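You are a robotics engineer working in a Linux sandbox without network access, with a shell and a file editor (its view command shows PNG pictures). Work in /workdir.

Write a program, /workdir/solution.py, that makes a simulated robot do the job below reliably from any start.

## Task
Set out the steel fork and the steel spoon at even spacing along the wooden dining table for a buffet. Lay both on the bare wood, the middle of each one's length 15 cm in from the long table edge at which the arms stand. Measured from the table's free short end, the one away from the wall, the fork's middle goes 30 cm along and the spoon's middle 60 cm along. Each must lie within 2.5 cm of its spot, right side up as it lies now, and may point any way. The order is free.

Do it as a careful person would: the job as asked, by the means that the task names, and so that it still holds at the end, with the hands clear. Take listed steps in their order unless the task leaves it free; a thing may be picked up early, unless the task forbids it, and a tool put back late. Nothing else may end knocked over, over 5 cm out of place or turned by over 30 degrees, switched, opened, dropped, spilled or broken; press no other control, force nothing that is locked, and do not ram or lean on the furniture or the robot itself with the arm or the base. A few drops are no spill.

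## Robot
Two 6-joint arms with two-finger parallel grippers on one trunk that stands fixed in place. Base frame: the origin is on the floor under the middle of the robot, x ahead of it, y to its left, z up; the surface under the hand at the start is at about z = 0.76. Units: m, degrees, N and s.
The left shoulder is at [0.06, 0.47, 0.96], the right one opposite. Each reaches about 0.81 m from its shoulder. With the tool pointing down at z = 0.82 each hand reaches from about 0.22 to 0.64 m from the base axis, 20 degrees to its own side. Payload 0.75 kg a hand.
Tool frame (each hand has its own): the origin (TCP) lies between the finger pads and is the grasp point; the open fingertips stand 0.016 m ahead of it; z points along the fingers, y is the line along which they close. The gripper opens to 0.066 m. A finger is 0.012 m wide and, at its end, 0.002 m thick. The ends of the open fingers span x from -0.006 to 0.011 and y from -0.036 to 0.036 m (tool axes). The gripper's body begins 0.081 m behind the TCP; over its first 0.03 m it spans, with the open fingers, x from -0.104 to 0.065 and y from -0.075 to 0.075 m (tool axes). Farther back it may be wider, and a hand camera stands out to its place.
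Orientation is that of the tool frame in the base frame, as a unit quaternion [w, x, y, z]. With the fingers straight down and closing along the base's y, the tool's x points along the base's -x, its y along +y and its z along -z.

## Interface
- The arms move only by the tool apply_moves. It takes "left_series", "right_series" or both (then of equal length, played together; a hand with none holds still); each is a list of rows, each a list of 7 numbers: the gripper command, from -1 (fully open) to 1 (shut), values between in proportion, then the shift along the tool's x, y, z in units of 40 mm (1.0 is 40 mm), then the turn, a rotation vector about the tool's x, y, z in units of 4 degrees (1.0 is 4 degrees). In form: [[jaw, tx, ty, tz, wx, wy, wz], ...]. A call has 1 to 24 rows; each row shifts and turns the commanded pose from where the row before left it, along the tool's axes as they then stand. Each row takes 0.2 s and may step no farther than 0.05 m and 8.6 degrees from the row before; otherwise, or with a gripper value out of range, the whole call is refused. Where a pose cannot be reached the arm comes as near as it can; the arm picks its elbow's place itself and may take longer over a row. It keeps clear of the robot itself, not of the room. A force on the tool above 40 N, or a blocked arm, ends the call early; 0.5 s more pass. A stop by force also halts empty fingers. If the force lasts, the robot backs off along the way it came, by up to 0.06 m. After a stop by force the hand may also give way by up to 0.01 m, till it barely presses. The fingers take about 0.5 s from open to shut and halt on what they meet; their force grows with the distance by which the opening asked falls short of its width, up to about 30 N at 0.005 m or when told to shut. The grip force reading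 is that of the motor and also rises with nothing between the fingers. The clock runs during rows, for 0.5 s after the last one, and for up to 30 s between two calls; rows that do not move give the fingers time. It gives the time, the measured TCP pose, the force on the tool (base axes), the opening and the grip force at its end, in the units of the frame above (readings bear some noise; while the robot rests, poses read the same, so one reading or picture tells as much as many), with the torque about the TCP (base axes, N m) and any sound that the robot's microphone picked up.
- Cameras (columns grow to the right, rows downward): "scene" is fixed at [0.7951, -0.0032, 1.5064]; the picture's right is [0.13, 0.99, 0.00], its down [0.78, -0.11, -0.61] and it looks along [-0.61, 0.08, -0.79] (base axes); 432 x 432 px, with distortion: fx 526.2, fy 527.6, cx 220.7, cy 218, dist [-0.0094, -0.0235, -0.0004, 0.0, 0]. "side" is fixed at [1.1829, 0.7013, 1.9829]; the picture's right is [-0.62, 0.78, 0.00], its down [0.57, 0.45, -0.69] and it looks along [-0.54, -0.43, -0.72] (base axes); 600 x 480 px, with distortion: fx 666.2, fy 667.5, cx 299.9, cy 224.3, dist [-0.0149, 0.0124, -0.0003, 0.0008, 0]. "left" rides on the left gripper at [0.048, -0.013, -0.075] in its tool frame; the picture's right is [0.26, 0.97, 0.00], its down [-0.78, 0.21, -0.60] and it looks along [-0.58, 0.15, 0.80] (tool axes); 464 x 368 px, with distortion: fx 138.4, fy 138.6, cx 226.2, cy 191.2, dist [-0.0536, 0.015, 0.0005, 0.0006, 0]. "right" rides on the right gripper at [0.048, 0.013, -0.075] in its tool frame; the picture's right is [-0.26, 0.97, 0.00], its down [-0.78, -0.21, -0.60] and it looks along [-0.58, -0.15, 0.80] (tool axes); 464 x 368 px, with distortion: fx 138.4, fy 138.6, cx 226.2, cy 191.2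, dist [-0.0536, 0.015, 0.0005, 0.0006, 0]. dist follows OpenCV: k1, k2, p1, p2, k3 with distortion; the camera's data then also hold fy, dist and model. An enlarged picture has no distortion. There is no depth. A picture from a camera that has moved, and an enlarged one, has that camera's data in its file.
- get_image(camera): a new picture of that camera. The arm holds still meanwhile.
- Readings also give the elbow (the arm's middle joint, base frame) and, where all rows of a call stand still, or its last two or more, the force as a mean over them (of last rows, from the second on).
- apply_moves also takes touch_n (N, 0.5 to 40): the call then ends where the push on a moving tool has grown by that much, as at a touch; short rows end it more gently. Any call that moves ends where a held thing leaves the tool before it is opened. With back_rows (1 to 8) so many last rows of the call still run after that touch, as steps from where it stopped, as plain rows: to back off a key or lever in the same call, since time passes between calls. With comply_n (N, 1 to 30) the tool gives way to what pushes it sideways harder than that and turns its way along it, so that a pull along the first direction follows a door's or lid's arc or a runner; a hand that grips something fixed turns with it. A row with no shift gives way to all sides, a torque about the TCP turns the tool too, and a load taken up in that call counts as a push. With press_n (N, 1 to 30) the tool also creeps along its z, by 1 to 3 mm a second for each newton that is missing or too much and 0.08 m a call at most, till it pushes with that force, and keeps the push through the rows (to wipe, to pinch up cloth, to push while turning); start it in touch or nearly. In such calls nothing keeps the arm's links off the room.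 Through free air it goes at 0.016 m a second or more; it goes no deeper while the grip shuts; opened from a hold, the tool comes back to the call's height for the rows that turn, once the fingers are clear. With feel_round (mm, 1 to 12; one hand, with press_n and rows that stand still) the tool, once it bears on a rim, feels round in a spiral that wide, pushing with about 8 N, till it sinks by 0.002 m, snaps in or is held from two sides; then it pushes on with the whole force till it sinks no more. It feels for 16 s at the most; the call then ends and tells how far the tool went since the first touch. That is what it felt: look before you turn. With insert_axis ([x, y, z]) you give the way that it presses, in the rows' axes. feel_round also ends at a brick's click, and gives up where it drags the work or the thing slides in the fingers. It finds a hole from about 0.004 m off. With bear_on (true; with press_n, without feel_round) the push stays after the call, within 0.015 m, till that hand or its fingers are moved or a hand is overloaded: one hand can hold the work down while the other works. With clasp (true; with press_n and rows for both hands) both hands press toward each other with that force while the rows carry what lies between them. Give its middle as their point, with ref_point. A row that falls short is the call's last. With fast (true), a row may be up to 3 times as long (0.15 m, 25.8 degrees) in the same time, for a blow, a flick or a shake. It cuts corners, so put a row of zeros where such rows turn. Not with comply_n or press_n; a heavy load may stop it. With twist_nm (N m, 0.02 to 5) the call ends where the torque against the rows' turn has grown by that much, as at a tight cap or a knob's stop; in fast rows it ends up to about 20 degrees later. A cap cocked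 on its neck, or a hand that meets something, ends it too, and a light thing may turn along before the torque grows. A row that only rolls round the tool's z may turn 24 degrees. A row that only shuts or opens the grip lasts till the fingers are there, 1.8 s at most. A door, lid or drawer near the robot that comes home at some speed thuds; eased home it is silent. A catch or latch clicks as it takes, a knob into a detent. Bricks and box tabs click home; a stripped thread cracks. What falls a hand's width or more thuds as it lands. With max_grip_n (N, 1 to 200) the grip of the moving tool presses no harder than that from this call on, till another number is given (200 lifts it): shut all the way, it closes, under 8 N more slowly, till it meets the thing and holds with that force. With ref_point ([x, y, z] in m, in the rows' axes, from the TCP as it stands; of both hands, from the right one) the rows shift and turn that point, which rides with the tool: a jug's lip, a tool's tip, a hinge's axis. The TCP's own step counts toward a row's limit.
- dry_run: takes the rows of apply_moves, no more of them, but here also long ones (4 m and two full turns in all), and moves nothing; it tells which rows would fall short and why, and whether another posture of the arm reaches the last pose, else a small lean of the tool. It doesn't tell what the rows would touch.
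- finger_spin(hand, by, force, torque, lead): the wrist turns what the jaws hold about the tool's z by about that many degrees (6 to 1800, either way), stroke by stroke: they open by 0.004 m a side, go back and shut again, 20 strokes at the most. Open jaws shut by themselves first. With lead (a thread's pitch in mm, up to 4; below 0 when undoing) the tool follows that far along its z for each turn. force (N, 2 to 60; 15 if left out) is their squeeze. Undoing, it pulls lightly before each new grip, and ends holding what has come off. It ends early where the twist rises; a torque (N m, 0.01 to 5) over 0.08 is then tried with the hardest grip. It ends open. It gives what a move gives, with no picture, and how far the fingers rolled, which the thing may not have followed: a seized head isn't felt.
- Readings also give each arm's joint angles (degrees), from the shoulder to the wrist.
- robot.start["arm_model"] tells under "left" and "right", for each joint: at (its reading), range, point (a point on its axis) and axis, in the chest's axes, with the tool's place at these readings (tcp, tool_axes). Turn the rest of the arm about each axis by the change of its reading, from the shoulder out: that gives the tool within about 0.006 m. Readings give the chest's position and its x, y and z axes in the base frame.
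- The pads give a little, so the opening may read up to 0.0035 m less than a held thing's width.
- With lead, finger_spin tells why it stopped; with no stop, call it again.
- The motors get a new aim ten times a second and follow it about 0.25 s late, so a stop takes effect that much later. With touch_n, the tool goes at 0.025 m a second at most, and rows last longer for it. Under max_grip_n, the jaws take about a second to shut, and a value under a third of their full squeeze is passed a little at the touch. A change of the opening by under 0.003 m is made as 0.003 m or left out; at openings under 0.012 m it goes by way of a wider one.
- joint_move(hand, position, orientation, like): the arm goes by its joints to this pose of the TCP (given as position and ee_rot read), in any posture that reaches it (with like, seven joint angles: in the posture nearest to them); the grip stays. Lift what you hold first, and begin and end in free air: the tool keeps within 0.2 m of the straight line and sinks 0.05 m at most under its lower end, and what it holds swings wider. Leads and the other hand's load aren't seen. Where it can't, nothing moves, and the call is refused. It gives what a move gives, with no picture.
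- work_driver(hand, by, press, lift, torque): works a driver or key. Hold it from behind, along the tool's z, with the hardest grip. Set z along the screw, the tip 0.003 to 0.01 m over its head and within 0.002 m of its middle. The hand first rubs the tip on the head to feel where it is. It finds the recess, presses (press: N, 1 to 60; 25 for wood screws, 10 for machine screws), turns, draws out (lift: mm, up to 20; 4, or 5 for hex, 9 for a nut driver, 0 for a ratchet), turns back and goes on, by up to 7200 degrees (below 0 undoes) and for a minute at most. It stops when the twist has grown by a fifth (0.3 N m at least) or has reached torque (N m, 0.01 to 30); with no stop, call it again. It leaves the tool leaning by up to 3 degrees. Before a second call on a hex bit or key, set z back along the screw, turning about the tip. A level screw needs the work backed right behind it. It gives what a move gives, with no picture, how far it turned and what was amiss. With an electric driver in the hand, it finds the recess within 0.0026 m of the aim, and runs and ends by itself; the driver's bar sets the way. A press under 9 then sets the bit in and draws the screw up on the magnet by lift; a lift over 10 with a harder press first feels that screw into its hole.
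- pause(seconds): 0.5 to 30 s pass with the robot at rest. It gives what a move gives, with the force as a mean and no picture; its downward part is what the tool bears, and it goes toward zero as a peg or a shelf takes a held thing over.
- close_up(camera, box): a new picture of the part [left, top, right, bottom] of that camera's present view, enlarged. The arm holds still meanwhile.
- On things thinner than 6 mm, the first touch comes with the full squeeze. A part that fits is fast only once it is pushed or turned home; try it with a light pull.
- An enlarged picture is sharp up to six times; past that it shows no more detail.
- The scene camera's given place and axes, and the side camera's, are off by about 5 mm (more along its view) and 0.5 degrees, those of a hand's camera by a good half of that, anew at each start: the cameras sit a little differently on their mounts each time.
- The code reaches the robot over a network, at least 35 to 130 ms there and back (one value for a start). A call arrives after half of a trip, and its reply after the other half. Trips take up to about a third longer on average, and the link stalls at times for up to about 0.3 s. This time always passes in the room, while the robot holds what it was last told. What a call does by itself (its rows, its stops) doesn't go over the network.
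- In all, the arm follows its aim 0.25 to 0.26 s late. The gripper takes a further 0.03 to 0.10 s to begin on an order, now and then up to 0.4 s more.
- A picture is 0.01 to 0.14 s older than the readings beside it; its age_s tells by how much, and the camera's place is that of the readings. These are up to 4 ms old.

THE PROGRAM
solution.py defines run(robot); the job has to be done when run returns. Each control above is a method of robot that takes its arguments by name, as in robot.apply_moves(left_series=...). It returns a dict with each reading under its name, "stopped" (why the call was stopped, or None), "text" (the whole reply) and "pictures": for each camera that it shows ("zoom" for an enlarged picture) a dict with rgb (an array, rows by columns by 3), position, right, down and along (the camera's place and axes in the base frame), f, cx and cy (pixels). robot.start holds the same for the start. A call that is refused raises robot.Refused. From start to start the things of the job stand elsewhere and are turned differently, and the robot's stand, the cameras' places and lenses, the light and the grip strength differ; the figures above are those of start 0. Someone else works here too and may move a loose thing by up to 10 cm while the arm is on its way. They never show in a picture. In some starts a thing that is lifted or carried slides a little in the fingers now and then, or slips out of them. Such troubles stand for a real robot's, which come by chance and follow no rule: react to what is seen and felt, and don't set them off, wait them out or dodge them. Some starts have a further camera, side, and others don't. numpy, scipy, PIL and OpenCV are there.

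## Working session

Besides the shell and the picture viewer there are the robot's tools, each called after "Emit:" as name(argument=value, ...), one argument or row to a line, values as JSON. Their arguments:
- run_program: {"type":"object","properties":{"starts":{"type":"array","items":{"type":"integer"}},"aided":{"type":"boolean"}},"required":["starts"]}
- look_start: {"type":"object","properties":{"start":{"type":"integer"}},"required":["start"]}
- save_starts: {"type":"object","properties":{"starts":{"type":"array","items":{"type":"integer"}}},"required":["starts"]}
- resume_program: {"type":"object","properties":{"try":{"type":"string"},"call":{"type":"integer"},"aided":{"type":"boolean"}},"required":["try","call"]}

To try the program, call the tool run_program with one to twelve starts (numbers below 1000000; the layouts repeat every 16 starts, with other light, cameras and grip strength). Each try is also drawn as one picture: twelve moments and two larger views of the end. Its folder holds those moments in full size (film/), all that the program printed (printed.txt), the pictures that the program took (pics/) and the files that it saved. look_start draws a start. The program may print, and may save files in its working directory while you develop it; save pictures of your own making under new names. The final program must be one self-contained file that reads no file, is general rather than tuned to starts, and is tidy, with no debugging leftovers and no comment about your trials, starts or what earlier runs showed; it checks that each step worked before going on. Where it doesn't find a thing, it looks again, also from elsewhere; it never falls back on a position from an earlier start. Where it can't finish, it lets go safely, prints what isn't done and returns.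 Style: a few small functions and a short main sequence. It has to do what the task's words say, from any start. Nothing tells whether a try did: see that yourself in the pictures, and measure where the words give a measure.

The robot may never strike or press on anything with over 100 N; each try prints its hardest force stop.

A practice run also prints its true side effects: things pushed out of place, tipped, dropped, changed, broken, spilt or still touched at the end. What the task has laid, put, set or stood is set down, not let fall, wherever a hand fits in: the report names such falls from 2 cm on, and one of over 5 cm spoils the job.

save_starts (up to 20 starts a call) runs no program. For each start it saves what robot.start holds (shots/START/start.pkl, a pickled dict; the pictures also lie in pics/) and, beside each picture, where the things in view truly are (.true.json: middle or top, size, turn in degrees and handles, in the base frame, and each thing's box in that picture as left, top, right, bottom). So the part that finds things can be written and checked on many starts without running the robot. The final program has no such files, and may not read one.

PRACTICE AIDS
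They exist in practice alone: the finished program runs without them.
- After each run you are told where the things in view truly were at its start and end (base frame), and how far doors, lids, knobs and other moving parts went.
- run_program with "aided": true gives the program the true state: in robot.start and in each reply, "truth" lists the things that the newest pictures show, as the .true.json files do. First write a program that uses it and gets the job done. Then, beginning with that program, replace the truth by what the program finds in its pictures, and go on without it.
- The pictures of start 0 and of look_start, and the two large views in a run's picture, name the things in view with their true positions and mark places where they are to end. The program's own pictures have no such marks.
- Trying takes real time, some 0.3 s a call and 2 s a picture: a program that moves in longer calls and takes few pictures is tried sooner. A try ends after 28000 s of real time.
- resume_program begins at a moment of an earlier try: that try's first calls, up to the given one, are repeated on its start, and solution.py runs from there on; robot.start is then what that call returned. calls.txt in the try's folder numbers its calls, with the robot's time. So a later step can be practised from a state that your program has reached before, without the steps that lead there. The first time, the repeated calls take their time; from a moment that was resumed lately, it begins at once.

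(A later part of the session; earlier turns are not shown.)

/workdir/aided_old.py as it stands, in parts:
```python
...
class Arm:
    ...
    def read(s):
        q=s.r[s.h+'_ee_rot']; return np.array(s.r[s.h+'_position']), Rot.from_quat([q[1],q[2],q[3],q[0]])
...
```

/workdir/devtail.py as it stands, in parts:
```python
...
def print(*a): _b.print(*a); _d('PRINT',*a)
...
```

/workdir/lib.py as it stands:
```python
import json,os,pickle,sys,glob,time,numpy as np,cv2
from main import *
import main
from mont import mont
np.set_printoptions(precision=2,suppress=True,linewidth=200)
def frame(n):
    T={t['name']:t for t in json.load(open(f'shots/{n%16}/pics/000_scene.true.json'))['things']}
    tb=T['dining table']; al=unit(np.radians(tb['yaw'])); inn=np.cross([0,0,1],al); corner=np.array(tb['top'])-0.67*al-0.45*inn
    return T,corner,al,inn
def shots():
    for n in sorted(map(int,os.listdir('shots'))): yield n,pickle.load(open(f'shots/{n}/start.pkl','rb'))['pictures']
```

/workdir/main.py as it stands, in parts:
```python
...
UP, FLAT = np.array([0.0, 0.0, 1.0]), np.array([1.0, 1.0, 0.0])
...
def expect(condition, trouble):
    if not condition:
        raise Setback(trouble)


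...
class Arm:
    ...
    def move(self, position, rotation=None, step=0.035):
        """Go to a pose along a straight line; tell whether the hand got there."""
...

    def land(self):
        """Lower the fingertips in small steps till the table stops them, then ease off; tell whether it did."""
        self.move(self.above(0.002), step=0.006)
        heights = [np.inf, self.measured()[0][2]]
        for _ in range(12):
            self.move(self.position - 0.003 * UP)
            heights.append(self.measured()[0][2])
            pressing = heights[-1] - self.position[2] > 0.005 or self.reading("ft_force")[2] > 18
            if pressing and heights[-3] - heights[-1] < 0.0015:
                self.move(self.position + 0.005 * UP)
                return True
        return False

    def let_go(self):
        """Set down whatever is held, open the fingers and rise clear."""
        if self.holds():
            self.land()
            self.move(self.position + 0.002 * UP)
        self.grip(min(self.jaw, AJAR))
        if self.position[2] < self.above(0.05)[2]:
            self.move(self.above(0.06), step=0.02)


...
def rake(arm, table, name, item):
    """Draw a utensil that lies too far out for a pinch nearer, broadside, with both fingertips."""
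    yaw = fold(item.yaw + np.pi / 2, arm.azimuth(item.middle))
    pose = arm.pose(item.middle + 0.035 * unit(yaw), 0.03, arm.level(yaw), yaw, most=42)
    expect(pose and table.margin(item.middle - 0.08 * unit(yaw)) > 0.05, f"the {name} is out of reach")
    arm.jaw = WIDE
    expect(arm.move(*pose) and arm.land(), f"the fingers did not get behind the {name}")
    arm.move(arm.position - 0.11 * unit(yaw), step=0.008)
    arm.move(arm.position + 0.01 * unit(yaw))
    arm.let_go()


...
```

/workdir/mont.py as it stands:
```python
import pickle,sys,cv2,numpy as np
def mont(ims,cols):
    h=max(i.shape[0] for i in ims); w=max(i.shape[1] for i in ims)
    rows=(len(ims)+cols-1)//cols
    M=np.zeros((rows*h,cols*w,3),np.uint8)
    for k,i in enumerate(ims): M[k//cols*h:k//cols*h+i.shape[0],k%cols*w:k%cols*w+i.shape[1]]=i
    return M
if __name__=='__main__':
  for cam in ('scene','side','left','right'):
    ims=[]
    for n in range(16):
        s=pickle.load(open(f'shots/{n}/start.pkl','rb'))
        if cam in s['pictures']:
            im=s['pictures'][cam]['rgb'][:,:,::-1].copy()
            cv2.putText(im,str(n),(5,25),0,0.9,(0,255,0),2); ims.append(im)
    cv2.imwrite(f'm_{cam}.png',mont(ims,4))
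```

Emit:
run_program(
  starts=[61,260,62,63,69,241,203,54],
)

```text
start 61: the program ran to its end; ended at 108 s after 128 calls; force stops 0; side effects: none; picture: runs/017_start61/film.png
truly, at the start (base frame, m): fork middle [0.481, 0.151, 0.762], turned -90.0 degrees; dining table top [0.7, -0.25, 0.76], turned -90.0 degrees; spoon middle [0.335, -0.049, 0.764], turned 0.0 degrees; coaster middle [0.72, -0.25, 0.763], turned -90.0 degrees
truly, at the end (base frame, m): fork middle [0.407, 0.121, 0.762], turned -91.0 degrees; dining table top [0.7, -0.25, 0.76], turned -90.0 degrees; spoon middle [0.399, -0.173, 0.764], turned -1.0 degrees; place mat middle [0.43, -0.53, 0.764], turned -90.0 degrees
The fork and the spoon lie on their spots.

start 260: the program ran to its end; ended at 103 s after 123 calls; force stops 0; side effects: none; picture: runs/017_start260/film.png
truly, at the start (base frame, m): fork middle [0.469, 0.179, 0.762], turned -90.0 degrees; dining table top [0.65, -0.25, 0.76], turned -90.0 degrees; spoon middle [0.421, -0.07, 0.764], turned 0.0 degrees; coaster middle [0.67, -0.25, 0.763], turned -90.0 degrees
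truly, at the end (base frame, m): fork middle [0.357, 0.117, 0.762], turned -91.0 degrees; dining table top [0.65, -0.25, 0.76], turned -90.0 degrees; spoon middle [0.349, -0.175, 0.764], turned -1.0 degrees; place mat middle [0.38, -0.53, 0.764], turned -90.0 degrees
The fork and the spoon lie on their spots.

start 62: the program ran to its end; ended at 97 s after 126 calls; force stops 0; side effects: none; picture: runs/017_start62/film.png
truly, at the start (base frame, m): fork middle [0.483, 0.143, 0.762], turned -90.0 degrees; dining table top [0.7, -0.25, 0.76], turned -90.0 degrees; spoon middle [0.396, -0.006, 0.764], turned 0.0 degrees; coaster middle [0.72, -0.25, 0.763], turned -90.0 degrees; place mat middle [0.43, -0.53, 0.764], turned -90.0 degrees
truly, at the end (base frame, m): fork middle [0.401, 0.118, 0.762], turned -90.0 degrees; dining table top [0.7, -0.25, 0.76], turned -90.0 degrees; spoon middle [0.402, -0.178, 0.764], turned -1.0 degrees; place mat middle [0.43, -0.53, 0.764], turned -90.0 degrees
The fork and the spoon lie on their spots.

start 63: the program ran to its end; ended at 95 s after 122 calls; force stops 0; side effects: none; picture: runs/017_start63/film.png
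truly, at the start (base frame, m): fork middle [0.483, 0.112, 0.762], turned -90.0 degrees; dining table top [0.65, -0.25, 0.76], turned -90.0 degrees; spoon middle [0.41, -0.019, 0.764], turned 0.0 degrees
truly, at the end (base frame, m): fork middle [0.358, 0.121, 0.762], turned -92.0 degrees; dining table top [0.65, -0.25, 0.76], turned -90.0 degrees; spoon middle [0.355, -0.176, 0.764], turned -2.0 degrees; place mat middle [0.38, -0.53, 0.764], turned -90.0 degrees
solution.py:654: RuntimeWarning: invalid value encountered in arccos
  _d('   ',s.side,'t',s.reply['t'],m,'err',((m-s.position)*1000).round(),'lean %.0f'%np.degrees(np.arccos(-(s.twist*Q).apply([0,0,1])[2])),'F',s.reading('ft_force'),'w',s.reading('grip_width'),s.reading('gripper_force'),'' if ok else 'FAIL '+str(s.reply['stopped'])[:90])
The fork and the spoon lie on their spots.

start 69: the program ran to its end; ended at 126 s after 153 calls; force stops 0; side effects: none; picture: runs/017_start69/film.png
truly, at the start (base frame, m): fork middle [0.597, 0.806, 0.762], turned -45.0 degrees; dining table top [0.919, 0.636, 0.76], turned -45.0 degrees; spoon middle [0.549, 0.604, 0.764], turned 45.0 degrees
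truly, at the end (base frame, m): fork middle [0.454, 0.691, 0.762], turned -43.0 degrees; dining table top [0.919, 0.636, 0.76], turned -45.0 degrees; spoon middle [0.658, 0.477, 0.764], turned 44.0 degrees; radiator valve knob middle [0.556, -0.606, 0.88], turned to 0.0 degrees (shut 0.0, open 240.0)
truly, parts that move: radiator valve knob turns from 0 (shut) to 240 (open) degrees: 0 at the start, 0 to 0 on the way, 0 at the end
The fork and the spoon lie on their spots.

start 241: the program ran to its end; ended at 97 s after 121 calls; force stops 0; side effects: none; picture: runs/017_start241/film.png
truly, at the start (base frame, m): fork middle [0.514, 0.186, 0.762], turned -90.0 degrees; dining table top [0.7, -0.2, 0.76], turned -90.0 degrees; spoon middle [0.371, -0.028, 0.764], turned 0.0 degrees; place mat middle [0.43, -0.48, 0.764], turned -90.0 degrees
truly, at the end (base frame, m): fork middle [0.403, 0.169, 0.762], turned -90.0 degrees; dining table top [0.7, -0.2, 0.76], turned -90.0 degrees; spoon middle [0.401, -0.122, 0.764], turned -1.0 degrees; place mat middle [0.43, -0.48, 0.764], turned -90.0 degrees
The fork and the spoon lie on their spots.

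start 203: the program ran to its end; ended at 96 s after 117 calls; force stops 0; side effects: none; picture: runs/017_start203/film.png
truly, at the start (base frame, m): fork middle [0.531, 0.226, 0.762], turned -90.0 degrees; dining table top [0.65, -0.25, 0.76], turned -90.0 degrees; spoon middle [0.439, -0.019, 0.764], turned 0.0 degrees
truly, at the end (base frame, m): fork middle [0.354, 0.115, 0.762], turned -89.0 degrees; dining table top [0.65, -0.25, 0.76], turned -90.0 degrees; spoon middle [0.352, -0.174, 0.764], turned 0.0 degrees; place mat middle [0.38, -0.53, 0.764], turned -90.0 degrees
The fork and the spoon lie on their spots.

start 54: the program ran to its end; ended at 131 s after 157 calls; force stops 0; side effects: none; picture: runs/017_start54/film.png
truly, at the start (base frame, m): fork middle [0.504, 0.159, 0.762], turned -90.0 degrees; dining table top [0.65, -0.25, 0.76], turned -90.0 degrees; spoon middle [0.423, -0.101, 0.764], turned 0.0 degrees; coaster middle [0.67, -0.25, 0.763], turned -90.0 degrees; place mat middle [0.38, -0.53, 0.764], turned -90.0 degrees
truly, at the end (base frame, m): fork middle [0.358, 0.119, 0.762], turned -90.0 degrees; dining table top [0.65, -0.25, 0.76], turned -90.0 degrees; spoon middle [0.352, -0.176, 0.764], turned 3.0 degrees; place mat middle [0.38, -0.53, 0.764], turned -90.0 degrees
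Looking again: the spoon slipped as it was carried.
The fork and the spoon lie on their spots.
```

View /workdir/runs/017_start61/film.png

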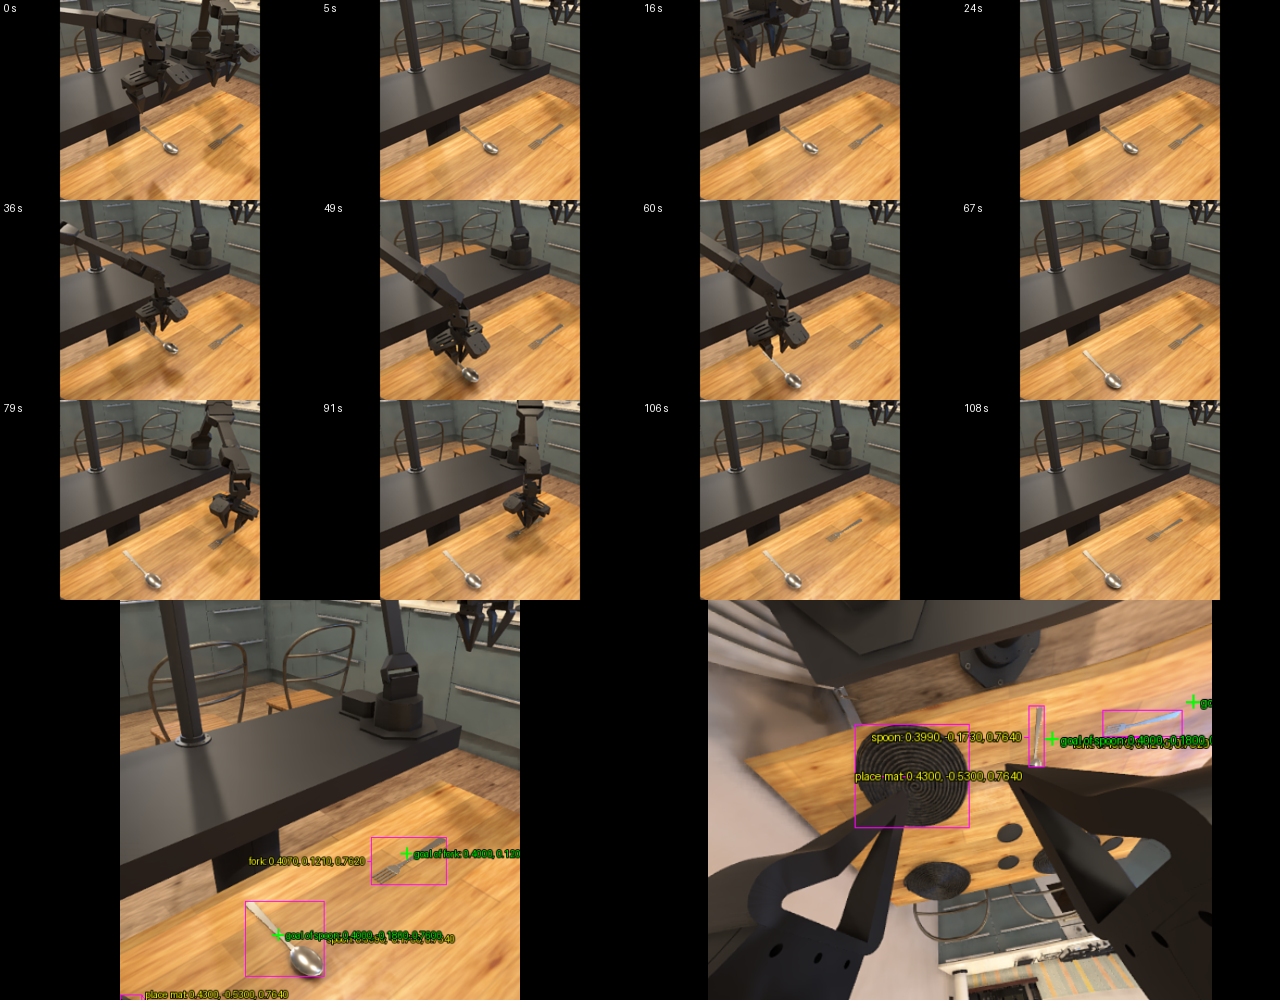

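```bash
cd /workdir && cat > t23.py <<'EOF'
from lib import *
import re
for f in sorted(glob.glob('runs/0[1-9]*/dbg.txt')):
    n=int(f.split('start')[1].split('/')[0]); T,corner,al,inn=frame(n)
    s=open(f).read(); l=[x for x in s.split('\n') if x.startswith('find_items')]
    if not l: continue
    d=eval(l[0].split('s ',2)[2],dict(np=np,array=np.array))
    print(f,{k:np.round((v[1]-T[k]['centre'][:2])*1000) for k,v in d.items()},re.findall('Looking again: (.*)',s)[:3])
EOF
python t23.py
```

```text
runs/010_start48/dbg.txt {'spoon': array([-3.,  0.]), 'fork': array([-1., -2.])} []
runs/010_start85/dbg.txt {'fork': array([ 0., -6.]), 'spoon': array([ 1., -4.])} []
runs/011_start49/dbg.txt {'fork': array([-1., -2.]), 'spoon': array([-2., -2.])} []
runs/011_start50/dbg.txt {'spoon': array([2., 2.]), 'fork': array([3., 4.])} []
runs/011_start51/dbg.txt {'fork': array([3., 1.]), 'spoon': array([1., 0.])} ['the spoon slipped as it was carried.']
runs/011_start52/dbg.txt {'fork': array([-5.,  2.]), 'spoon': array([-4.,  2.])} []
runs/011_start54/dbg.txt {'fork': array([-4., -2.]), 'spoon': array([-6., -4.])} ['the spoon slipped as it was lifted.', 'the fork slipped as it was carried.']
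runs/011_start55/dbg.txt {'spoon': array([ 1., -1.]), 'fork': array([ 3., -1.])} []
runs/011_start56/dbg.txt {'spoon': array([-2., -4.]), 'fork': array([-5., -4.])} ['the spoon slipped as it was lifted.']
runs/011_start57/dbg.txt {'fork': array([0., 0.]), 'spoon': array([-3.,  0.])} []
runs/011_start58/dbg.txt {'spoon': array([ 1., -1.]), 'fork': array([0., 0.])} []
runs/011_start59/dbg.txt {'fork': array([7., 3.]), 'spoon': array([3., 3.])} []
runs/011_start60/dbg.txt {'fork': array([2., 3.]), 'spoon': array([-1.,  2.])} []
runs/011_start61/dbg.txt {'fork': array([3., 2.]), 'spoon': array([2., 2.])} ['the spoon was not where it had been.', 'the spoon was not where it had been.', 'the spoon was not where it had been.']
runs/017_start203/dbg.txt {'spoon': array([1., 2.]), 'fork': array([4., 2.])} []
runs/017_start241/dbg.txt {'fork': array([1., 0.]), 'spoon': array([-1., -1.])} []
runs/017_start260/dbg.txt {'spoon': array([-3.,  4.]), 'fork': array([-1.,  5.])} []
runs/017_start54/dbg.txt {'fork': array([-3., -1.]), 'spoon': array([-5., -3.])} ['the spoon slipped as it was carried.']
runs/017_start61/dbg.txt {'fork': array([3., 1.]), 'spoon': array([2., 2.])} []
runs/017_start62/dbg.txt {'spoon': array([0., 0.]), 'fork': array([2., 1.])} []
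runs/017_start63/dbg.txt {'fork': array([2., 1.]), 'spoon': array([0., 0.])} []
runs/017_start69/dbg.txt {'fork': array([ 2., -4.]), 'spoon': array([ 1., -5.])} []
```

Emit:
run_program(
  starts=[300,301,302,303,304,305,306,307,308,309,310,311],
)

```text
start 300: the program ran to its end; ended at 94 s after 122 calls; force stops 0; side effects: none; picture: runs/018_start300/film.png
truly, at the start (base frame, m): fork middle [0.414, 0.251, 0.762], turned -90.0 degrees; dining table top [0.7, -0.2, 0.76], turned -90.0 degrees; spoon middle [0.328, -0.005, 0.764], turned 0.0 degrees; coaster middle [0.72, -0.2, 0.763], turned -90.0 degrees; place mat middle [0.43, -0.48, 0.764], turned -90.0 degrees
truly, at the end (base frame, m): fork middle [0.408, 0.168, 0.762], turned -90.0 degrees; dining table top [0.7, -0.2, 0.76], turned -90.0 degrees; spoon middle [0.398, -0.128, 0.764], turned 0.0 degrees; place mat middle [0.43, -0.48, 0.764], turned -90.0 degrees
The fork and the spoon lie on their spots.

start 301: the program ran to its end; ended at 104 s after 129 calls; force stops 0; side effects: none; picture: runs/018_start301/film.png
truly, at the start (base frame, m): fork middle [0.481, 0.151, 0.762], turned -90.0 degrees; dining table top [0.7, -0.25, 0.76], turned -90.0 degrees; spoon middle [0.335, -0.049, 0.764], turned 0.0 degrees; coaster middle [0.72, -0.25, 0.763], turned -90.0 degrees; place mat middle [0.43, -0.53, 0.764], turned -90.0 degrees
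truly, at the end (base frame, m): fork middle [0.404, 0.119, 0.762], turned -90.0 degrees; dining table top [0.7, -0.25, 0.76], turned -90.0 degrees; spoon middle [0.401, -0.175, 0.764], turned -2.0 degrees; place mat middle [0.43, -0.53, 0.764], turned -90.0 degrees
The fork and the spoon lie on their spots.

start 302: the program ran to its end; ended at 107 s after 129 calls; force stops 0; side effects: none; picture: runs/018_start302/film.png
truly, at the start (base frame, m): fork middle [0.483, 0.143, 0.762], turned -90.0 degrees; dining table top [0.7, -0.25, 0.76], turned -90.0 degrees; spoon middle [0.396, -0.006, 0.764], turned 0.0 degrees; place mat middle [0.43, -0.53, 0.764], turned -90.0 degrees; coaster middle [0.72, -0.25, 0.763], turned -90.0 degrees
truly, at the end (base frame, m): fork middle [0.401, 0.121, 0.762], turned -90.0 degrees; dining table top [0.7, -0.25, 0.76], turned -90.0 degrees; spoon middle [0.401, -0.173, 0.764], turned -1.0 degrees; place mat middle [0.43, -0.53, 0.764], turned -90.0 degrees
The fork and the spoon lie on their spots.

start 303: the program ran to its end; ended at 99 s after 126 calls; force stops 0; side effects: none; picture: runs/018_start303/film.png
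truly, at the start (base frame, m): fork middle [0.483, 0.112, 0.762], turned -90.0 degrees; dining table top [0.65, -0.25, 0.76], turned -90.0 degrees; spoon middle [0.41, -0.019, 0.764], turned 0.0 degrees; coaster middle [0.67, -0.25, 0.763], turned -90.0 degrees; place mat middle [0.38, -0.53, 0.764], turned -90.0 degrees
truly, at the end (base frame, m): fork middle [0.359, 0.119, 0.762], turned -92.0 degrees; dining table top [0.65, -0.25, 0.76], turned -90.0 degrees; spoon middle [0.354, -0.179, 0.764], turned -2.0 degrees; place mat middle [0.38, -0.53, 0.764], turned -90.0 degrees
The fork and the spoon lie on their spots.

start 304: the program ran to its end; ended at 100 s after 121 calls; force stops 1, the hardest at 40 N; side effects: none; picture: runs/018_start304/film.png
truly, at the start (base frame, m): fork middle [0.485, 0.207, 0.762], turned -90.0 degrees; dining table top [0.7, -0.2, 0.76], turned -90.0 degrees; spoon middle [0.361, -0.038, 0.764], turned 0.0 degrees; place mat middle [0.43, -0.48, 0.764], turned -90.0 degrees
truly, at the end (base frame, m): fork middle [0.408, 0.168, 0.762], turned -90.0 degrees; dining table top [0.7, -0.2, 0.76], turned -90.0 degrees; spoon middle [0.402, -0.131, 0.764], turned -1.0 degrees; place mat middle [0.43, -0.48, 0.764], turned -90.0 degrees
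The fork and the spoon lie on their spots.

start 305: the program ran to its end; ended at 97 s after 122 calls; force stops 0; side effects: none; picture: runs/018_start305/film.png
truly, at the start (base frame, m): fork middle [0.514, 0.186, 0.762], turned -90.0 degrees; dining table top [0.7, -0.2, 0.76], turned -90.0 degrees; spoon middle [0.371, -0.028, 0.764], turned 0.0 degrees
truly, at the end (base frame, m): fork middle [0.402, 0.168, 0.762], turned -90.0 degrees; dining table top [0.7, -0.2, 0.76], turned -90.0 degrees; spoon middle [0.403, -0.128, 0.764], turned -1.0 degrees; place mat middle [0.43, -0.48, 0.764], turned -90.0 degrees
The fork and the spoon lie on their spots.

start 306: the program ran to its end; ended at 106 s after 122 calls; force stops 0; side effects: none; picture: runs/018_start306/film.png
truly, at the start (base frame, m): fork middle [0.478, 0.099, 0.762], turned -90.0 degrees; dining table top [0.65, -0.25, 0.76], turned -90.0 degrees; spoon middle [0.467, -0.041, 0.764], turned 0.0 degrees; coaster middle [0.67, -0.25, 0.763], turned -90.0 degrees; place mat middle [0.38, -0.53, 0.764], turned -90.0 degrees
truly, at the end (base frame, m): fork middle [0.357, 0.117, 0.762], turned -91.0 degrees; dining table top [0.65, -0.25, 0.76], turned -90.0 degrees; spoon middle [0.351, -0.182, 0.764], turned -1.0 degrees; place mat middle [0.38, -0.53, 0.764], turned -90.0 degrees
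The fork and the spoon lie on their spots.

start 307: the program ran to its end; ended at 99 s after 124 calls; force stops 0; side effects: none; picture: runs/018_start307/film.png
truly, at the start (base frame, m): fork middle [0.504, 0.168, 0.762], turned -90.0 degrees; dining table top [0.65, -0.25, 0.76], turned -90.0 degrees; spoon middle [0.443, -0.056, 0.764], turned 0.0 degrees
truly, at the end (base frame, m): fork middle [0.355, 0.114, 0.762], turned -89.0 degrees; dining table top [0.65, -0.25, 0.76], turned -90.0 degrees; spoon middle [0.354, -0.178, 0.764], turned -1.0 degrees; place mat middle [0.38, -0.53, 0.764], turned -90.0 degrees
The fork and the spoon lie on their spots.

start 308: the program ran to its end; ended at 106 s after 128 calls; force stops 0; side effects: none; picture: runs/018_start308/film.png
truly, at the start (base frame, m): fork middle [0.469, 0.179, 0.762], turned -90.0 degrees; dining table top [0.65, -0.25, 0.76], turned -90.0 degrees; spoon middle [0.421, -0.07, 0.764], turned 0.0 degrees; coaster middle [0.67, -0.25, 0.763], turned -90.0 degrees; place mat middle [0.38, -0.53, 0.764], turned -90.0 degrees
truly, at the end (base frame, m): fork middle [0.354, 0.115, 0.762], turned -90.0 degrees; dining table top [0.65, -0.25, 0.76], turned -90.0 degrees; spoon middle [0.35, -0.178, 0.764], turned -2.0 degrees; place mat middle [0.38, -0.53, 0.764], turned -90.0 degrees
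The fork and the spoon lie on their spots.

start 309: the program ran to its end; ended at 122 s after 148 calls; force stops 0; side effects: none; picture: runs/018_start309/film.png
truly, at the start (base frame, m): fork middle [0.597, 0.806, 0.762], turned -45.0 degrees; dining table top [0.919, 0.636, 0.76], turned -45.0 degrees; spoon middle [0.549, 0.604, 0.764], turned 45.0 degrees
truly, at the end (base frame, m): fork middle [0.444, 0.687, 0.762], turned -43.0 degrees; dining table top [0.919, 0.636, 0.76], turned -45.0 degrees; spoon middle [0.658, 0.474, 0.764], turned 45.0 degrees; radiator valve knob middle [0.556, -0.606, 0.88], turned to 0.0 degrees (shut 0.0, open 240.0)
truly, parts that move: radiator valve knob turns from 0 (shut) to 240 (open) degrees: 0 at the start, 0 to 0 on the way, 0 at the end
The fork and the spoon lie on their spots.

start 310: the program ran to its end; ended at 108 s after 127 calls; force stops 0; side effects: none; picture: runs/018_start310/film.png
truly, at the start (base frame, m): fork middle [0.504, 0.159, 0.762], turned -90.0 degrees; dining table top [0.65, -0.25, 0.76], turned -90.0 degrees; spoon middle [0.423, -0.101, 0.764], turned 0.0 degrees; coaster middle [0.67, -0.25, 0.763], turned -90.0 degrees; place mat middle [0.38, -0.53, 0.764], turned -90.0 degrees
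truly, at the end (base frame, m): fork middle [0.357, 0.117, 0.762], turned -90.0 degrees; spoon middle [0.353, -0.182, 0.764], turned 0.0 degrees; place mat middle [0.38, -0.53, 0.764], turned -90.0 degrees
The fork and the spoon lie on their spots.

start 311: the program ran to its end; ended at 138 s after 159 calls; force stops 0; side effects: none; picture: runs/018_start311/film.png
truly, at the start (base frame, m): fork middle [0.507, 0.19, 0.762], turned -90.0 degrees; dining table top [0.65, -0.25, 0.76], turned -90.0 degrees; spoon middle [0.454, -0.033, 0.764], turned 0.0 degrees; coaster middle [0.67, -0.25, 0.763], turned -90.0 degrees; place mat middle [0.38, -0.53, 0.764], turned -90.0 degrees
truly, at the end (base frame, m): fork middle [0.357, 0.123, 0.762], turned -90.0 degrees; spoon middle [0.353, -0.175, 0.764], turned 0.0 degrees; place mat middle [0.38, -0.53, 0.764], turned -90.0 degrees
Looking again: the fork slipped as it was carried.
The fork and the spoon lie on their spots.
```

Emit:
run_program(
  starts=[312,313,314,315,316,317,318,319,320,321,322,325],
)

```text
start 312: the program ran to its end; ended at 95 s after 127 calls; force stops 1, the hardest at 40 N; side effects: none; picture: runs/019_start312/film.png
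truly, at the start (base frame, m): fork middle [0.443, 0.162, 0.762], turned -90.0 degrees; dining table top [0.65, -0.25, 0.76], turned -90.0 degrees; spoon middle [0.311, -0.102, 0.764], turned 0.0 degrees; coaster middle [0.67, -0.25, 0.763], turned -90.0 degrees; place mat middle [0.38, -0.53, 0.764], turned -90.0 degrees
truly, at the end (base frame, m): fork middle [0.353, 0.124, 0.762], turned -91.0 degrees; dining table top [0.65, -0.25, 0.76], turned -90.0 degrees; spoon middle [0.349, -0.179, 0.764], turned 0.0 degrees; place mat middle [0.38, -0.53, 0.764], turned -90.0 degrees
Looking again: the fork slipped as it was carried.
The fork and the spoon lie on their spots.

start 313: the program ran to its end; ended at 122 s after 152 calls; force stops 0; side effects: none; picture: runs/019_start313/film.png
truly, at the start (base frame, m): fork middle [0.492, 0.051, 0.762], turned -90.0 degrees; dining table top [0.7, -0.2, 0.76], turned -90.0 degrees; spoon middle [0.34, 0.013, 0.764], turned 0.0 degrees; place mat middle [0.43, -0.48, 0.764], turned -90.0 degrees
truly, at the end (base frame, m): fork middle [0.408, 0.166, 0.762], turned -86.0 degrees; dining table top [0.7, -0.2, 0.76], turned -90.0 degrees; spoon middle [0.401, -0.127, 0.764], turned 0.0 degrees; place mat middle [0.43, -0.48, 0.764], turned -90.0 degrees
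Looking again: the fork slipped as it was carried.
The fork and the spoon lie on their spots.

start 314: the program ran to its end; ended at 94 s after 122 calls; force stops 0; side effects: none; picture: runs/019_start314/film.png
truly, at the start (base frame, m): fork middle [0.418, 0.215, 0.762], turned -90.0 degrees; dining table top [0.65, -0.25, 0.76], turned -90.0 degrees; spoon middle [0.305, -0.049, 0.764], turned 0.0 degrees; coaster middle [0.67, -0.25, 0.763], turned -90.0 degrees
truly, at the end (base frame, m): fork middle [0.354, 0.119, 0.762], turned -90.0 degrees; dining table top [0.65, -0.25, 0.76], turned -90.0 degrees; spoon middle [0.35, -0.177, 0.764], turned -2.0 degrees; place mat middle [0.38, -0.53, 0.764], turned -90.0 degrees
The fork and the spoon lie on their spots.

start 315: the program ran to its end; ended at 98 s after 121 calls; force stops 0; side effects: none; picture: runs/019_start315/film.png
truly, at the start (base frame, m): fork middle [0.531, 0.226, 0.762], turned -90.0 degrees; dining table top [0.65, -0.25, 0.76], turned -90.0 degrees; spoon middle [0.439, -0.019, 0.764], turned 0.0 degrees; coaster middle [0.67, -0.25, 0.763], turned -90.0 degrees; place mat middle [0.38, -0.53, 0.764], turned -90.0 degrees
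truly, at the end (base frame, m): fork middle [0.354, 0.114, 0.762], turned -90.0 degrees; dining table top [0.65, -0.25, 0.76], turned -90.0 degrees; spoon middle [0.349, -0.177, 0.764], turned 0.0 degrees; place mat middle [0.38, -0.53, 0.764], turned -90.0 degrees
The fork and the spoon lie on their spots.

start 316: the program ran to its end; ended at 100 s after 123 calls; force stops 1, the hardest at 40 N; side effects: none; picture: runs/019_start316/film.png
truly, at the start (base frame, m): fork middle [0.414, 0.251, 0.762], turned -90.0 degrees; dining table top [0.7, -0.2, 0.76], turned -90.0 degrees; spoon middle [0.328, -0.005, 0.764], turned 0.0 degrees; coaster middle [0.72, -0.2, 0.763], turned -90.0 degrees; place mat middle [0.43, -0.48, 0.764], turned -90.0 degrees
truly, at the end (base frame, m): fork middle [0.406, 0.173, 0.762], turned -90.0 degrees; dining table top [0.7, -0.2, 0.76], turned -90.0 degrees; spoon middle [0.398, -0.124, 0.764], turned 2.0 degrees; place mat middle [0.43, -0.48, 0.764], turned -90.0 degrees
The fork and the spoon lie on their spots.

start 317: the program ran to its end; ended at 102 s after 123 calls; force stops 0; side effects: none; picture: runs/019_start317/film.png
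truly, at the start (base frame, m): fork middle [0.481, 0.151, 0.762], turned -90.0 degrees; dining table top [0.7, -0.25, 0.76], turned -90.0 degrees; spoon middle [0.335, -0.049, 0.764], turned 0.0 degrees
truly, at the end (base frame, m): fork middle [0.403, 0.119, 0.762], turned -90.0 degrees; dining table top [0.7, -0.25, 0.76], turned -90.0 degrees; spoon middle [0.399, -0.173, 0.764], turned -2.0 degrees; place mat middle [0.43, -0.53, 0.764], turned -90.0 degrees
The fork and the spoon lie on their spots.

start 318: the program ran to its end; ended at 98 s after 127 calls; force stops 0; side effects: none; picture: runs/019_start318/film.png
truly, at the start (base frame, m): fork middle [0.483, 0.143, 0.762], turned -90.0 degrees; dining table top [0.7, -0.25, 0.76], turned -90.0 degrees; spoon middle [0.396, -0.006, 0.764], turned 0.0 degrees; coaster middle [0.72, -0.25, 0.763], turned -90.0 degrees; place mat middle [0.43, -0.53, 0.764], turned -90.0 degrees
truly, at the end (base frame, m): fork middle [0.405, 0.117, 0.762], turned -90.0 degrees; dining table top [0.7, -0.25, 0.76], turned -90.0 degrees; spoon middle [0.402, -0.175, 0.764], turned -1.0 degrees; place mat middle [0.43, -0.53, 0.764], turned -90.0 degrees
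The fork and the spoon lie on their spots.

start 319: the program ran to its end; ended at 106 s after 127 calls; force stops 0; side effects: none; picture: runs/019_start319/film.png
truly, at the start (base frame, m): fork middle [0.483, 0.112, 0.762], turned -90.0 degrees; dining table top [0.65, -0.25, 0.76], turned -90.0 degrees; spoon middle [0.41, -0.019, 0.764], turned 0.0 degrees
truly, at the end (base frame, m): fork middle [0.355, 0.115, 0.762], turned -92.0 degrees; dining table top [0.65, -0.25, 0.76], turned -90.0 degrees; spoon middle [0.352, -0.174, 0.764], turned -2.0 degrees; place mat middle [0.38, -0.53, 0.764], turned -90.0 degrees
The fork and the spoon lie on their spots.

start 320: the program ran to its end; ended at 96 s after 126 calls; force stops 0; side effects: none; picture: runs/019_start320/film.png
truly, at the start (base frame, m): fork middle [0.485, 0.207, 0.762], turned -90.0 degrees; dining table top [0.7, -0.2, 0.76], turned -90.0 degrees; spoon middle [0.361, -0.038, 0.764], turned 0.0 degrees; place mat middle [0.43, -0.48, 0.764], turned -90.0 degrees; coaster middle [0.72, -0.2, 0.763], turned -90.0 degrees
truly, at the end (base frame, m): fork middle [0.401, 0.172, 0.762], turned -89.0 degrees; dining table top [0.7, -0.2, 0.76], turned -90.0 degrees; spoon middle [0.399, -0.125, 0.764], turned -1.0 degrees; place mat middle [0.43, -0.48, 0.764], turned -90.0 degrees
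The fork and the spoon lie on their spots.

start 321: the program ran to its end; ended at 134 s after 156 calls; force stops 0; side effects: none; picture: runs/019_start321/film.png
truly, at the start (base frame, m): fork middle [0.514, 0.186, 0.762], turned -90.0 degrees; dining table top [0.7, -0.2, 0.76], turned -90.0 degrees; spoon middle [0.371, -0.028, 0.764], turned 0.0 degrees
truly, at the end (base frame, m): fork middle [0.405, 0.168, 0.762], turned -90.0 degrees; dining table top [0.7, -0.2, 0.76], turned -90.0 degrees; spoon middle [0.4, -0.124, 0.764], turned -1.0 degrees; place mat middle [0.43, -0.48, 0.764], turned -90.0 degrees
Looking again: the fork slipped as it was carried.
The fork and the spoon lie on their spots.

start 322: the program ran to its end; ended at 101 s after 126 calls; force stops 0; side effects: none; picture: runs/019_start322/film.png
truly, at the start (base frame, m): fork middle [0.478, 0.099, 0.762], turned -90.0 degrees; dining table top [0.65, -0.25, 0.76], turned -90.0 degrees; spoon middle [0.467, -0.041, 0.764], turned 0.0 degrees; coaster middle [0.67, -0.25, 0.763], turned -90.0 degrees; place mat middle [0.38, -0.53, 0.764], turned -90.0 degrees
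truly, at the end (base frame, m): fork middle [0.356, 0.121, 0.762], turned -91.0 degrees; dining table top [0.65, -0.25, 0.76], turned -90.0 degrees; spoon middle [0.352, -0.172, 0.764], turned -1.0 degrees; place mat middle [0.38, -0.53, 0.764], turned -90.0 degrees
The fork and the spoon lie on their spots.

start 325: the program ran to its end; ended at 128 s after 143 calls; force stops 0; side effects: none; picture: runs/019_start325/film.png
truly, at the start (base frame, m): fork middle [0.596, 0.806, 0.762], turned -45.0 degrees; dining table top [0.919, 0.637, 0.76], turned -45.0 degrees; spoon middle [0.548, 0.604, 0.764], turned 45.0 degrees
truly, at the end (base frame, m): fork middle [0.455, 0.689, 0.762], turned -42.0 degrees; dining table top [0.919, 0.637, 0.76], turned -45.0 degrees; spoon middle [0.662, 0.473, 0.764], turned 45.0 degrees; radiator valve knob middle [0.557, -0.606, 0.88], turned to 0.0 degrees (shut 0.0, open 240.0)
truly, parts that move: radiator valve knob turns from 0 (shut) to 240 (open) degrees: 0 at the start, 0 to 0 on the way, 0 at the end
The fork and the spoon lie on their spots.
```

```bash
cd /workdir && for r in 018_start304 019_start312 019_start316; do echo == $r; grep -B7 -A4 "force on the tool" runs/$r/dbg.txt | cut -c1-170; done; grep -h FAIL runs/01[789]*/dbg.txt | sed 's/.*FAIL//' | sort | uniq -c
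```

```text
== 018_start304
    right t 35.5 [ 0.364 -0.04   0.794] err [-2. -0.  4.] lean 0 F [-11.3, -16.2, 4.0] w 0.0359 0.0 
    right t 37.0 [ 0.366 -0.038  0.778] err [0. 2. 6.] lean 0 F [-3.7, -6.3, 4.9] w 0.0359 0.0 
    right t 37.8 [ 0.367 -0.038  0.776] err [0. 2. 7.] lean 0 F [-5.0, -4.9, 5.0] w 0.0359 0.0 
    right t 38.6 [ 0.367 -0.038  0.774] err [0. 2. 8.] lean 0 F [-4.5, -6.1, 6.9] w 0.0363 0.5 
    right t 39.4 [ 0.367 -0.037  0.774] err [ 0.  2. 11.] lean 0 F [-6.0, -7.7, 11.5] w 0.0367 1.5 
    right t 40.2 [ 0.367 -0.037  0.774] err [ 1.  2. 14.] lean 0 F [-8.0, -11.2, 15.4] w 0.0367 2.6 
    right t 41.0 [ 0.367 -0.037  0.774] err [0. 2. 9.] lean 0 F [-8.9, -12.3, 10.4] w 0.0367 2.2 
    right t 41.8 [ 0.368 -0.039  0.774] err [0. 0. 0.] lean 0 F [-2.1, -1.6, -0.9] w 0.0164 0.1 FAIL stopped in row 1 (right hand): the force on the tool passed its limit
    right t 42.8 [ 0.368 -0.039  0.774] err [ 0. -0.  0.] lean 0 F [-1.0, -1.2, 0.8] w 0.0129 33.1 
    right t 44.0 [ 0.364 -0.045  0.792] err [ -4.  -6. -17.] lean 2 F [-2.2, -4.1, -8.0] w 0.0129 33.0 
    right t 45.9 [ 0.403 -0.133  0.786] err [ -3.   0. -10.] lean 1 F [13.2, 14.9, -6.6] w 0.0129 33.3 
    right t 47.5 [ 0.407 -0.131  0.78 ] err [1. 3. 9.] lean 1 F [2.1, 3.0, 5.4] w 0.0129 33.2 
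== 019_start312
    right t 31.8 [ 0.312 -0.103  0.799] err [-0. -2.  4.] lean 0 F [-9.2, -11.8, 3.8] w 0.036 0.1 
    right t 33.1 [ 0.314 -0.1    0.783] err [2. 1. 6.] lean 1 F [-2.5, -2.5, 5.3] w 0.036 0.2 
    right t 33.9 [ 0.314 -0.1    0.779] err [2. 1. 5.] lean 1 F [-1.7, -1.7, 6.0] w 0.036 0.0 
    right t 34.6 [ 0.314 -0.1    0.778] err [2. 1. 7.] lean 1 F [-2.2, -2.4, 8.6] w 0.0362 0.2 
    right t 35.4 [ 0.315 -0.1    0.778] err [ 2.  1. 10.] lean 1 F [-4.2, -4.2, 14.4] w 0.0367 2.0 
    right t 36.2 [ 0.315 -0.099  0.778] err [ 2.  2. 13.] lean 1 F [-6.4, -7.4, 19.3] w 0.0372 2.3 
    right t 36.9 [ 0.315 -0.099  0.778] err [2. 2. 8.] lean 1 F [-1.6, -2.9, 12.7] w 0.0372 2.6 
    right t 37.8 [ 0.315 -0.103  0.778] err [0. 0. 0.] lean 1 F [-0.3, 1.7, -2.3] w 0.0195 1.6 FAIL stopped in row 1 (right hand): the force on the tool passed its limit 
    right t 38.7 [ 0.315 -0.104  0.778] err [-0. -1.  0.] lean 0 F [-2.3, -4.3, 0.1] w 0.0131 21.6 
    right t 39.9 [ 0.311 -0.109  0.8  ] err [ -4.  -7. -15.] lean 2 F [-1.4, -2.0, -10.4] w 0.013 21.7 
    right t 41.4 [ 0.348 -0.181  0.791] err [ -3.  -1. -10.] lean 1 F [11.2, 11.8, -7.1] w 0.013 22.3 
    right t 43.0 [ 0.353 -0.177  0.784] err [2. 2. 7.] lean 1 F [1.9, 2.9, 5.1] w 0.013 22.1 
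== 019_start316
    right t 35.0 [ 0.332 -0.005  0.805] err [ 2.  3. 10.] lean 1 F [2.3, 4.0, 5.5] w 0.0361 0.0 
    right t 36.4 [ 0.332 -0.005  0.787] err [2. 3. 9.] lean 1 F [-0.1, 0.8, 5.4] w 0.0361 0.0 
    right t 37.2 [ 0.332 -0.004  0.784] err [2. 3. 9.] lean 1 F [0.7, 1.9, 5.5] w 0.0361 0.1 
    right t 38.0 [ 0.332 -0.005  0.78 ] err [2. 3. 9.] lean 1 F [-0.4, 1.0, 5.8] w 0.0361 0.1 
    right t 38.8 [ 0.332 -0.004  0.78 ] err [ 3.  4. 11.] lean 1 F [1.5, 3.4, 9.9] w 0.0361 1.0 
    right t 39.5 [ 0.332 -0.004  0.78 ] err [ 3.  4. 14.] lean 1 F [-2.5, -4.4, 12.2] w 0.0364 1.5 
    right t 40.4 [ 0.332 -0.004  0.78 ] err [3. 4. 9.] lean 1 F [3.5, 6.9, 9.1] w 0.0364 1.2 
    right t 41.3 [ 0.333 -0.008  0.779] err [0. 0. 0.] lean 1 F [-1.9, -4.4, 0.3] w 0.0129 27.0 FAIL stopped in row 1 (right hand): the force on the tool passed its limit
    right t 42.3 [ 0.332 -0.007  0.779] err [-1.  0. -0.] lean 1 F [0.8, 1.8, 0.1] w 0.0129 26.7 
    right t 43.5 [ 0.328 -0.013  0.795] err [ -4.  -5. -20.] lean 2 F [-2.6, -2.6, -9.9] w 0.0129 26.4 
    right t 45.7 [ 0.397 -0.131  0.789] err [ -5.  -1. -12.] lean 1 F [16.1, 15.9, -7.1] w 0.0129 27.3 
    right t 47.2 [ 0.403 -0.127  0.787] err [ 1.  4. 10.] lean 1 F [3.5, 3.6, 4.8] w 0.0129 26.5 
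      1  stopped in row 1 (left hand): the held thing left the tool; the commanded pose is now the 
      3  stopped in row 1 (right hand): the force on the tool passed its limit at 40 N (the reading
      2  stopped in row 5 (left hand): the held thing left the tool; the commanded pose is now the 
      1  stopped in row 6 (left hand): the held thing left the tool; the commanded pose is now the 
      1  stopped in row 6 (right hand): the held thing left the tool; the commanded pose is now the
```

```bash
cd /workdir && python - <<'EOF'
s=open('main.py').read()
def rep(a,b):
    global s
    assert s.count(a)==1,a
    s=s.replace(a,b)
rep('''    def land(self):
        """Lower the fingertips in small steps till the table stops them, then ease off; tell whether it did."""
''','''    def land(self, sink=0.001):
        """Lower the fingertips till the table stops them and ease the command to just below; tell whether it did."""
''')
rep('''                self.move(self.position + 0.005 * UP)
                return True
''','''                return self.move(self.position * FLAT + (heights[-1] - sink) * UP)
''')
rep('''            self.land()
            self.move(self.position + 0.002 * UP)
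''','''            self.land()
''')
rep('''    expect(arm.move(*pose) and arm.land(), f"the fingers did not get behind the {name}")
''','''    expect(arm.move(*pose) and arm.land(sink=0.008), f"the fingers did not get behind the {name}")
''')
open('main.py','w').write(s)
EOF
sed -i "s/np.arccos(-(s.twist\*Q).apply(\[0,0,1\])\[2\])/np.arccos(min(1,-(s.twist*Q).apply([0,0,1])[2]))/" devtail.py
cat main.py devtail.py > solution.py; python -c "import solution"
```

```text
(no output)
```

Emit:
run_program(
  starts=[304,312,316,309,306,313,323,324],
)

```text
start 304: the program ran to its end; ended at 98 s after 120 calls; force stops 0; side effects: none; picture: runs/020_start304/film.png
truly, at the start (base frame, m): fork middle [0.485, 0.207, 0.762], turned -90.0 degrees; dining table top [0.7, -0.2, 0.76], turned -90.0 degrees; spoon middle [0.361, -0.038, 0.764], turned 0.0 degrees; place mat middle [0.43, -0.48, 0.764], turned -90.0 degrees
truly, at the end (base frame, m): fork middle [0.409, 0.168, 0.762], turned -89.0 degrees; dining table top [0.7, -0.2, 0.76], turned -90.0 degrees; spoon middle [0.402, -0.132, 0.764], turned -1.0 degrees; place mat middle [0.43, -0.48, 0.764], turned -90.0 degrees
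The fork and the spoon lie on their spots.

start 312: the program ran to its end; ended at 91 s after 122 calls; force stops 0; side effects: none; picture: runs/020_start312/film.png
truly, at the start (base frame, m): fork middle [0.443, 0.162, 0.762], turned -90.0 degrees; dining table top [0.65, -0.25, 0.76], turned -90.0 degrees; spoon middle [0.311, -0.102, 0.764], turned 0.0 degrees; coaster middle [0.67, -0.25, 0.763], turned -90.0 degrees; place mat middle [0.38, -0.53, 0.764], turned -90.0 degrees
truly, at the end (base frame, m): fork middle [0.355, 0.12, 0.762], turned -90.0 degrees; dining table top [0.65, -0.25, 0.76], turned -90.0 degrees; spoon middle [0.349, -0.179, 0.764], turned 0.0 degrees; place mat middle [0.38, -0.53, 0.764], turned -90.0 degrees
The fork and the spoon lie on their spots.

start 316: the program ran to its end; ended at 99 s after 122 calls; force stops 0; side effects: none; picture: runs/020_start316/film.png
truly, at the start (base frame, m): fork middle [0.414, 0.251, 0.762], turned -90.0 degrees; dining table top [0.7, -0.2, 0.76], turned -90.0 degrees; spoon middle [0.328, -0.005, 0.764], turned 0.0 degrees; coaster middle [0.72, -0.2, 0.763], turned -90.0 degrees; place mat middle [0.43, -0.48, 0.764], turned -90.0 degrees
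truly, at the end (base frame, m): fork middle [0.406, 0.173, 0.762], turned -90.0 degrees; dining table top [0.7, -0.2, 0.76], turned -90.0 degrees; spoon middle [0.399, -0.128, 0.764], turned 1.0 degrees; place mat middle [0.43, -0.48, 0.764], turned -90.0 degrees
The fork and the spoon lie on their spots.

start 309: the program ran to its end; ended at 123 s after 150 calls; force stops 0; side effects: none; picture: runs/020_start309/film.png
truly, at the start (base frame, m): fork middle [0.597, 0.806, 0.762], turned -45.0 degrees; dining table top [0.919, 0.636, 0.76], turned -45.0 degrees; spoon middle [0.549, 0.604, 0.764], turned 45.0 degrees
truly, at the end (base frame, m): fork middle [0.451, 0.69, 0.762], turned -41.0 degrees; dining table top [0.919, 0.636, 0.76], turned -45.0 degrees; spoon middle [0.657, 0.474, 0.764], turned 45.0 degrees; radiator valve knob middle [0.556, -0.606, 0.88], turned to 0.0 degrees (shut 0.0, open 240.0)
truly, parts that move: radiator valve knob turns from 0 (shut) to 240 (open) degrees: 0 at the start, 0 to 0 on the way, 0 at the end
The fork and the spoon lie on their spots.

start 306: the program ran to its end; ended at 103 s after 121 calls; force stops 0; side effects: none; picture: runs/020_start306/film.png
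truly, at the start (base frame, m): fork middle [0.478, 0.099, 0.762], turned -90.0 degrees; dining table top [0.65, -0.25, 0.76], turned -90.0 degrees; spoon middle [0.467, -0.041, 0.764], turned 0.0 degrees; coaster middle [0.67, -0.25, 0.763], turned -90.0 degrees; place mat middle [0.38, -0.53, 0.764], turned -90.0 degrees
truly, at the end (base frame, m): fork middle [0.356, 0.117, 0.762], turned -91.0 degrees; dining table top [0.65, -0.25, 0.76], turned -90.0 degrees; spoon middle [0.35, -0.184, 0.764], turned 0.0 degrees; place mat middle [0.38, -0.53, 0.764], turned -90.0 degrees
The fork and the spoon lie on their spots.

start 313: the program ran to its end; ended at 150 s after 189 calls; force stops 0; side effects: none; picture: runs/020_start313/film.png
truly, at the start (base frame, m): fork middle [0.492, 0.051, 0.762], turned -90.0 degrees; dining table top [0.7, -0.2, 0.76], turned -90.0 degrees; spoon middle [0.34, 0.013, 0.764], turned 0.0 degrees; place mat middle [0.43, -0.48, 0.764], turned -90.0 degrees
truly, at the end (base frame, m): fork middle [0.401, 0.163, 0.762], turned -87.0 degrees; dining table top [0.7, -0.2, 0.76], turned -90.0 degrees; spoon middle [0.395, -0.141, 0.764], turned 9.0 degrees; place mat middle [0.43, -0.48, 0.764], turned -90.0 degrees
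Looking again: the spoon slipped as it was carried.
Looking again: the fork slipped as it was carried.
Looking again: the spoon slipped as it was carried.
Looking again: the fork slipped as it was carried.
The fork and the spoon lie on their spots.

start 323: the program ran to its end; ended at 95 s after 122 calls; force stops 0; side effects: none; picture: runs/020_start323/film.png
truly, at the start (base frame, m): fork middle [0.504, 0.168, 0.762], turned -90.0 degrees; dining table top [0.65, -0.25, 0.76], turned -90.0 degrees; spoon middle [0.443, -0.056, 0.764], turned 0.0 degrees; coaster middle [0.67, -0.25, 0.763], turned -90.0 degrees; place mat middle [0.38, -0.53, 0.764], turned -90.0 degrees
truly, at the end (base frame, m): fork middle [0.353, 0.12, 0.762], turned -89.0 degrees; dining table top [0.65, -0.25, 0.76], turned -90.0 degrees; spoon middle [0.353, -0.178, 0.764], turned -1.0 degrees; place mat middle [0.38, -0.53, 0.764], turned -90.0 degrees
The fork and the spoon lie on their spots.

start 324: the program ran to its end; ended at 95 s after 119 calls; force stops 0; side effects: none; picture: runs/020_start324/film.png
truly, at the start (base frame, m): fork middle [0.469, 0.179, 0.762], turned -90.0 degrees; dining table top [0.65, -0.25, 0.76], turned -90.0 degrees; spoon middle [0.421, -0.07, 0.764], turned 0.0 degrees; coaster middle [0.67, -0.25, 0.763], turned -90.0 degrees; place mat middle [0.38, -0.53, 0.764], turned -90.0 degrees
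truly, at the end (base frame, m): fork middle [0.351, 0.117, 0.762], turned -90.0 degrees; dining table top [0.65, -0.25, 0.76], turned -90.0 degrees; spoon middle [0.349, -0.178, 0.764], turned -2.0 degrees; place mat middle [0.38, -0.53, 0.764], turned -90.0 degrees
The fork and the spoon lie on their spots.
```

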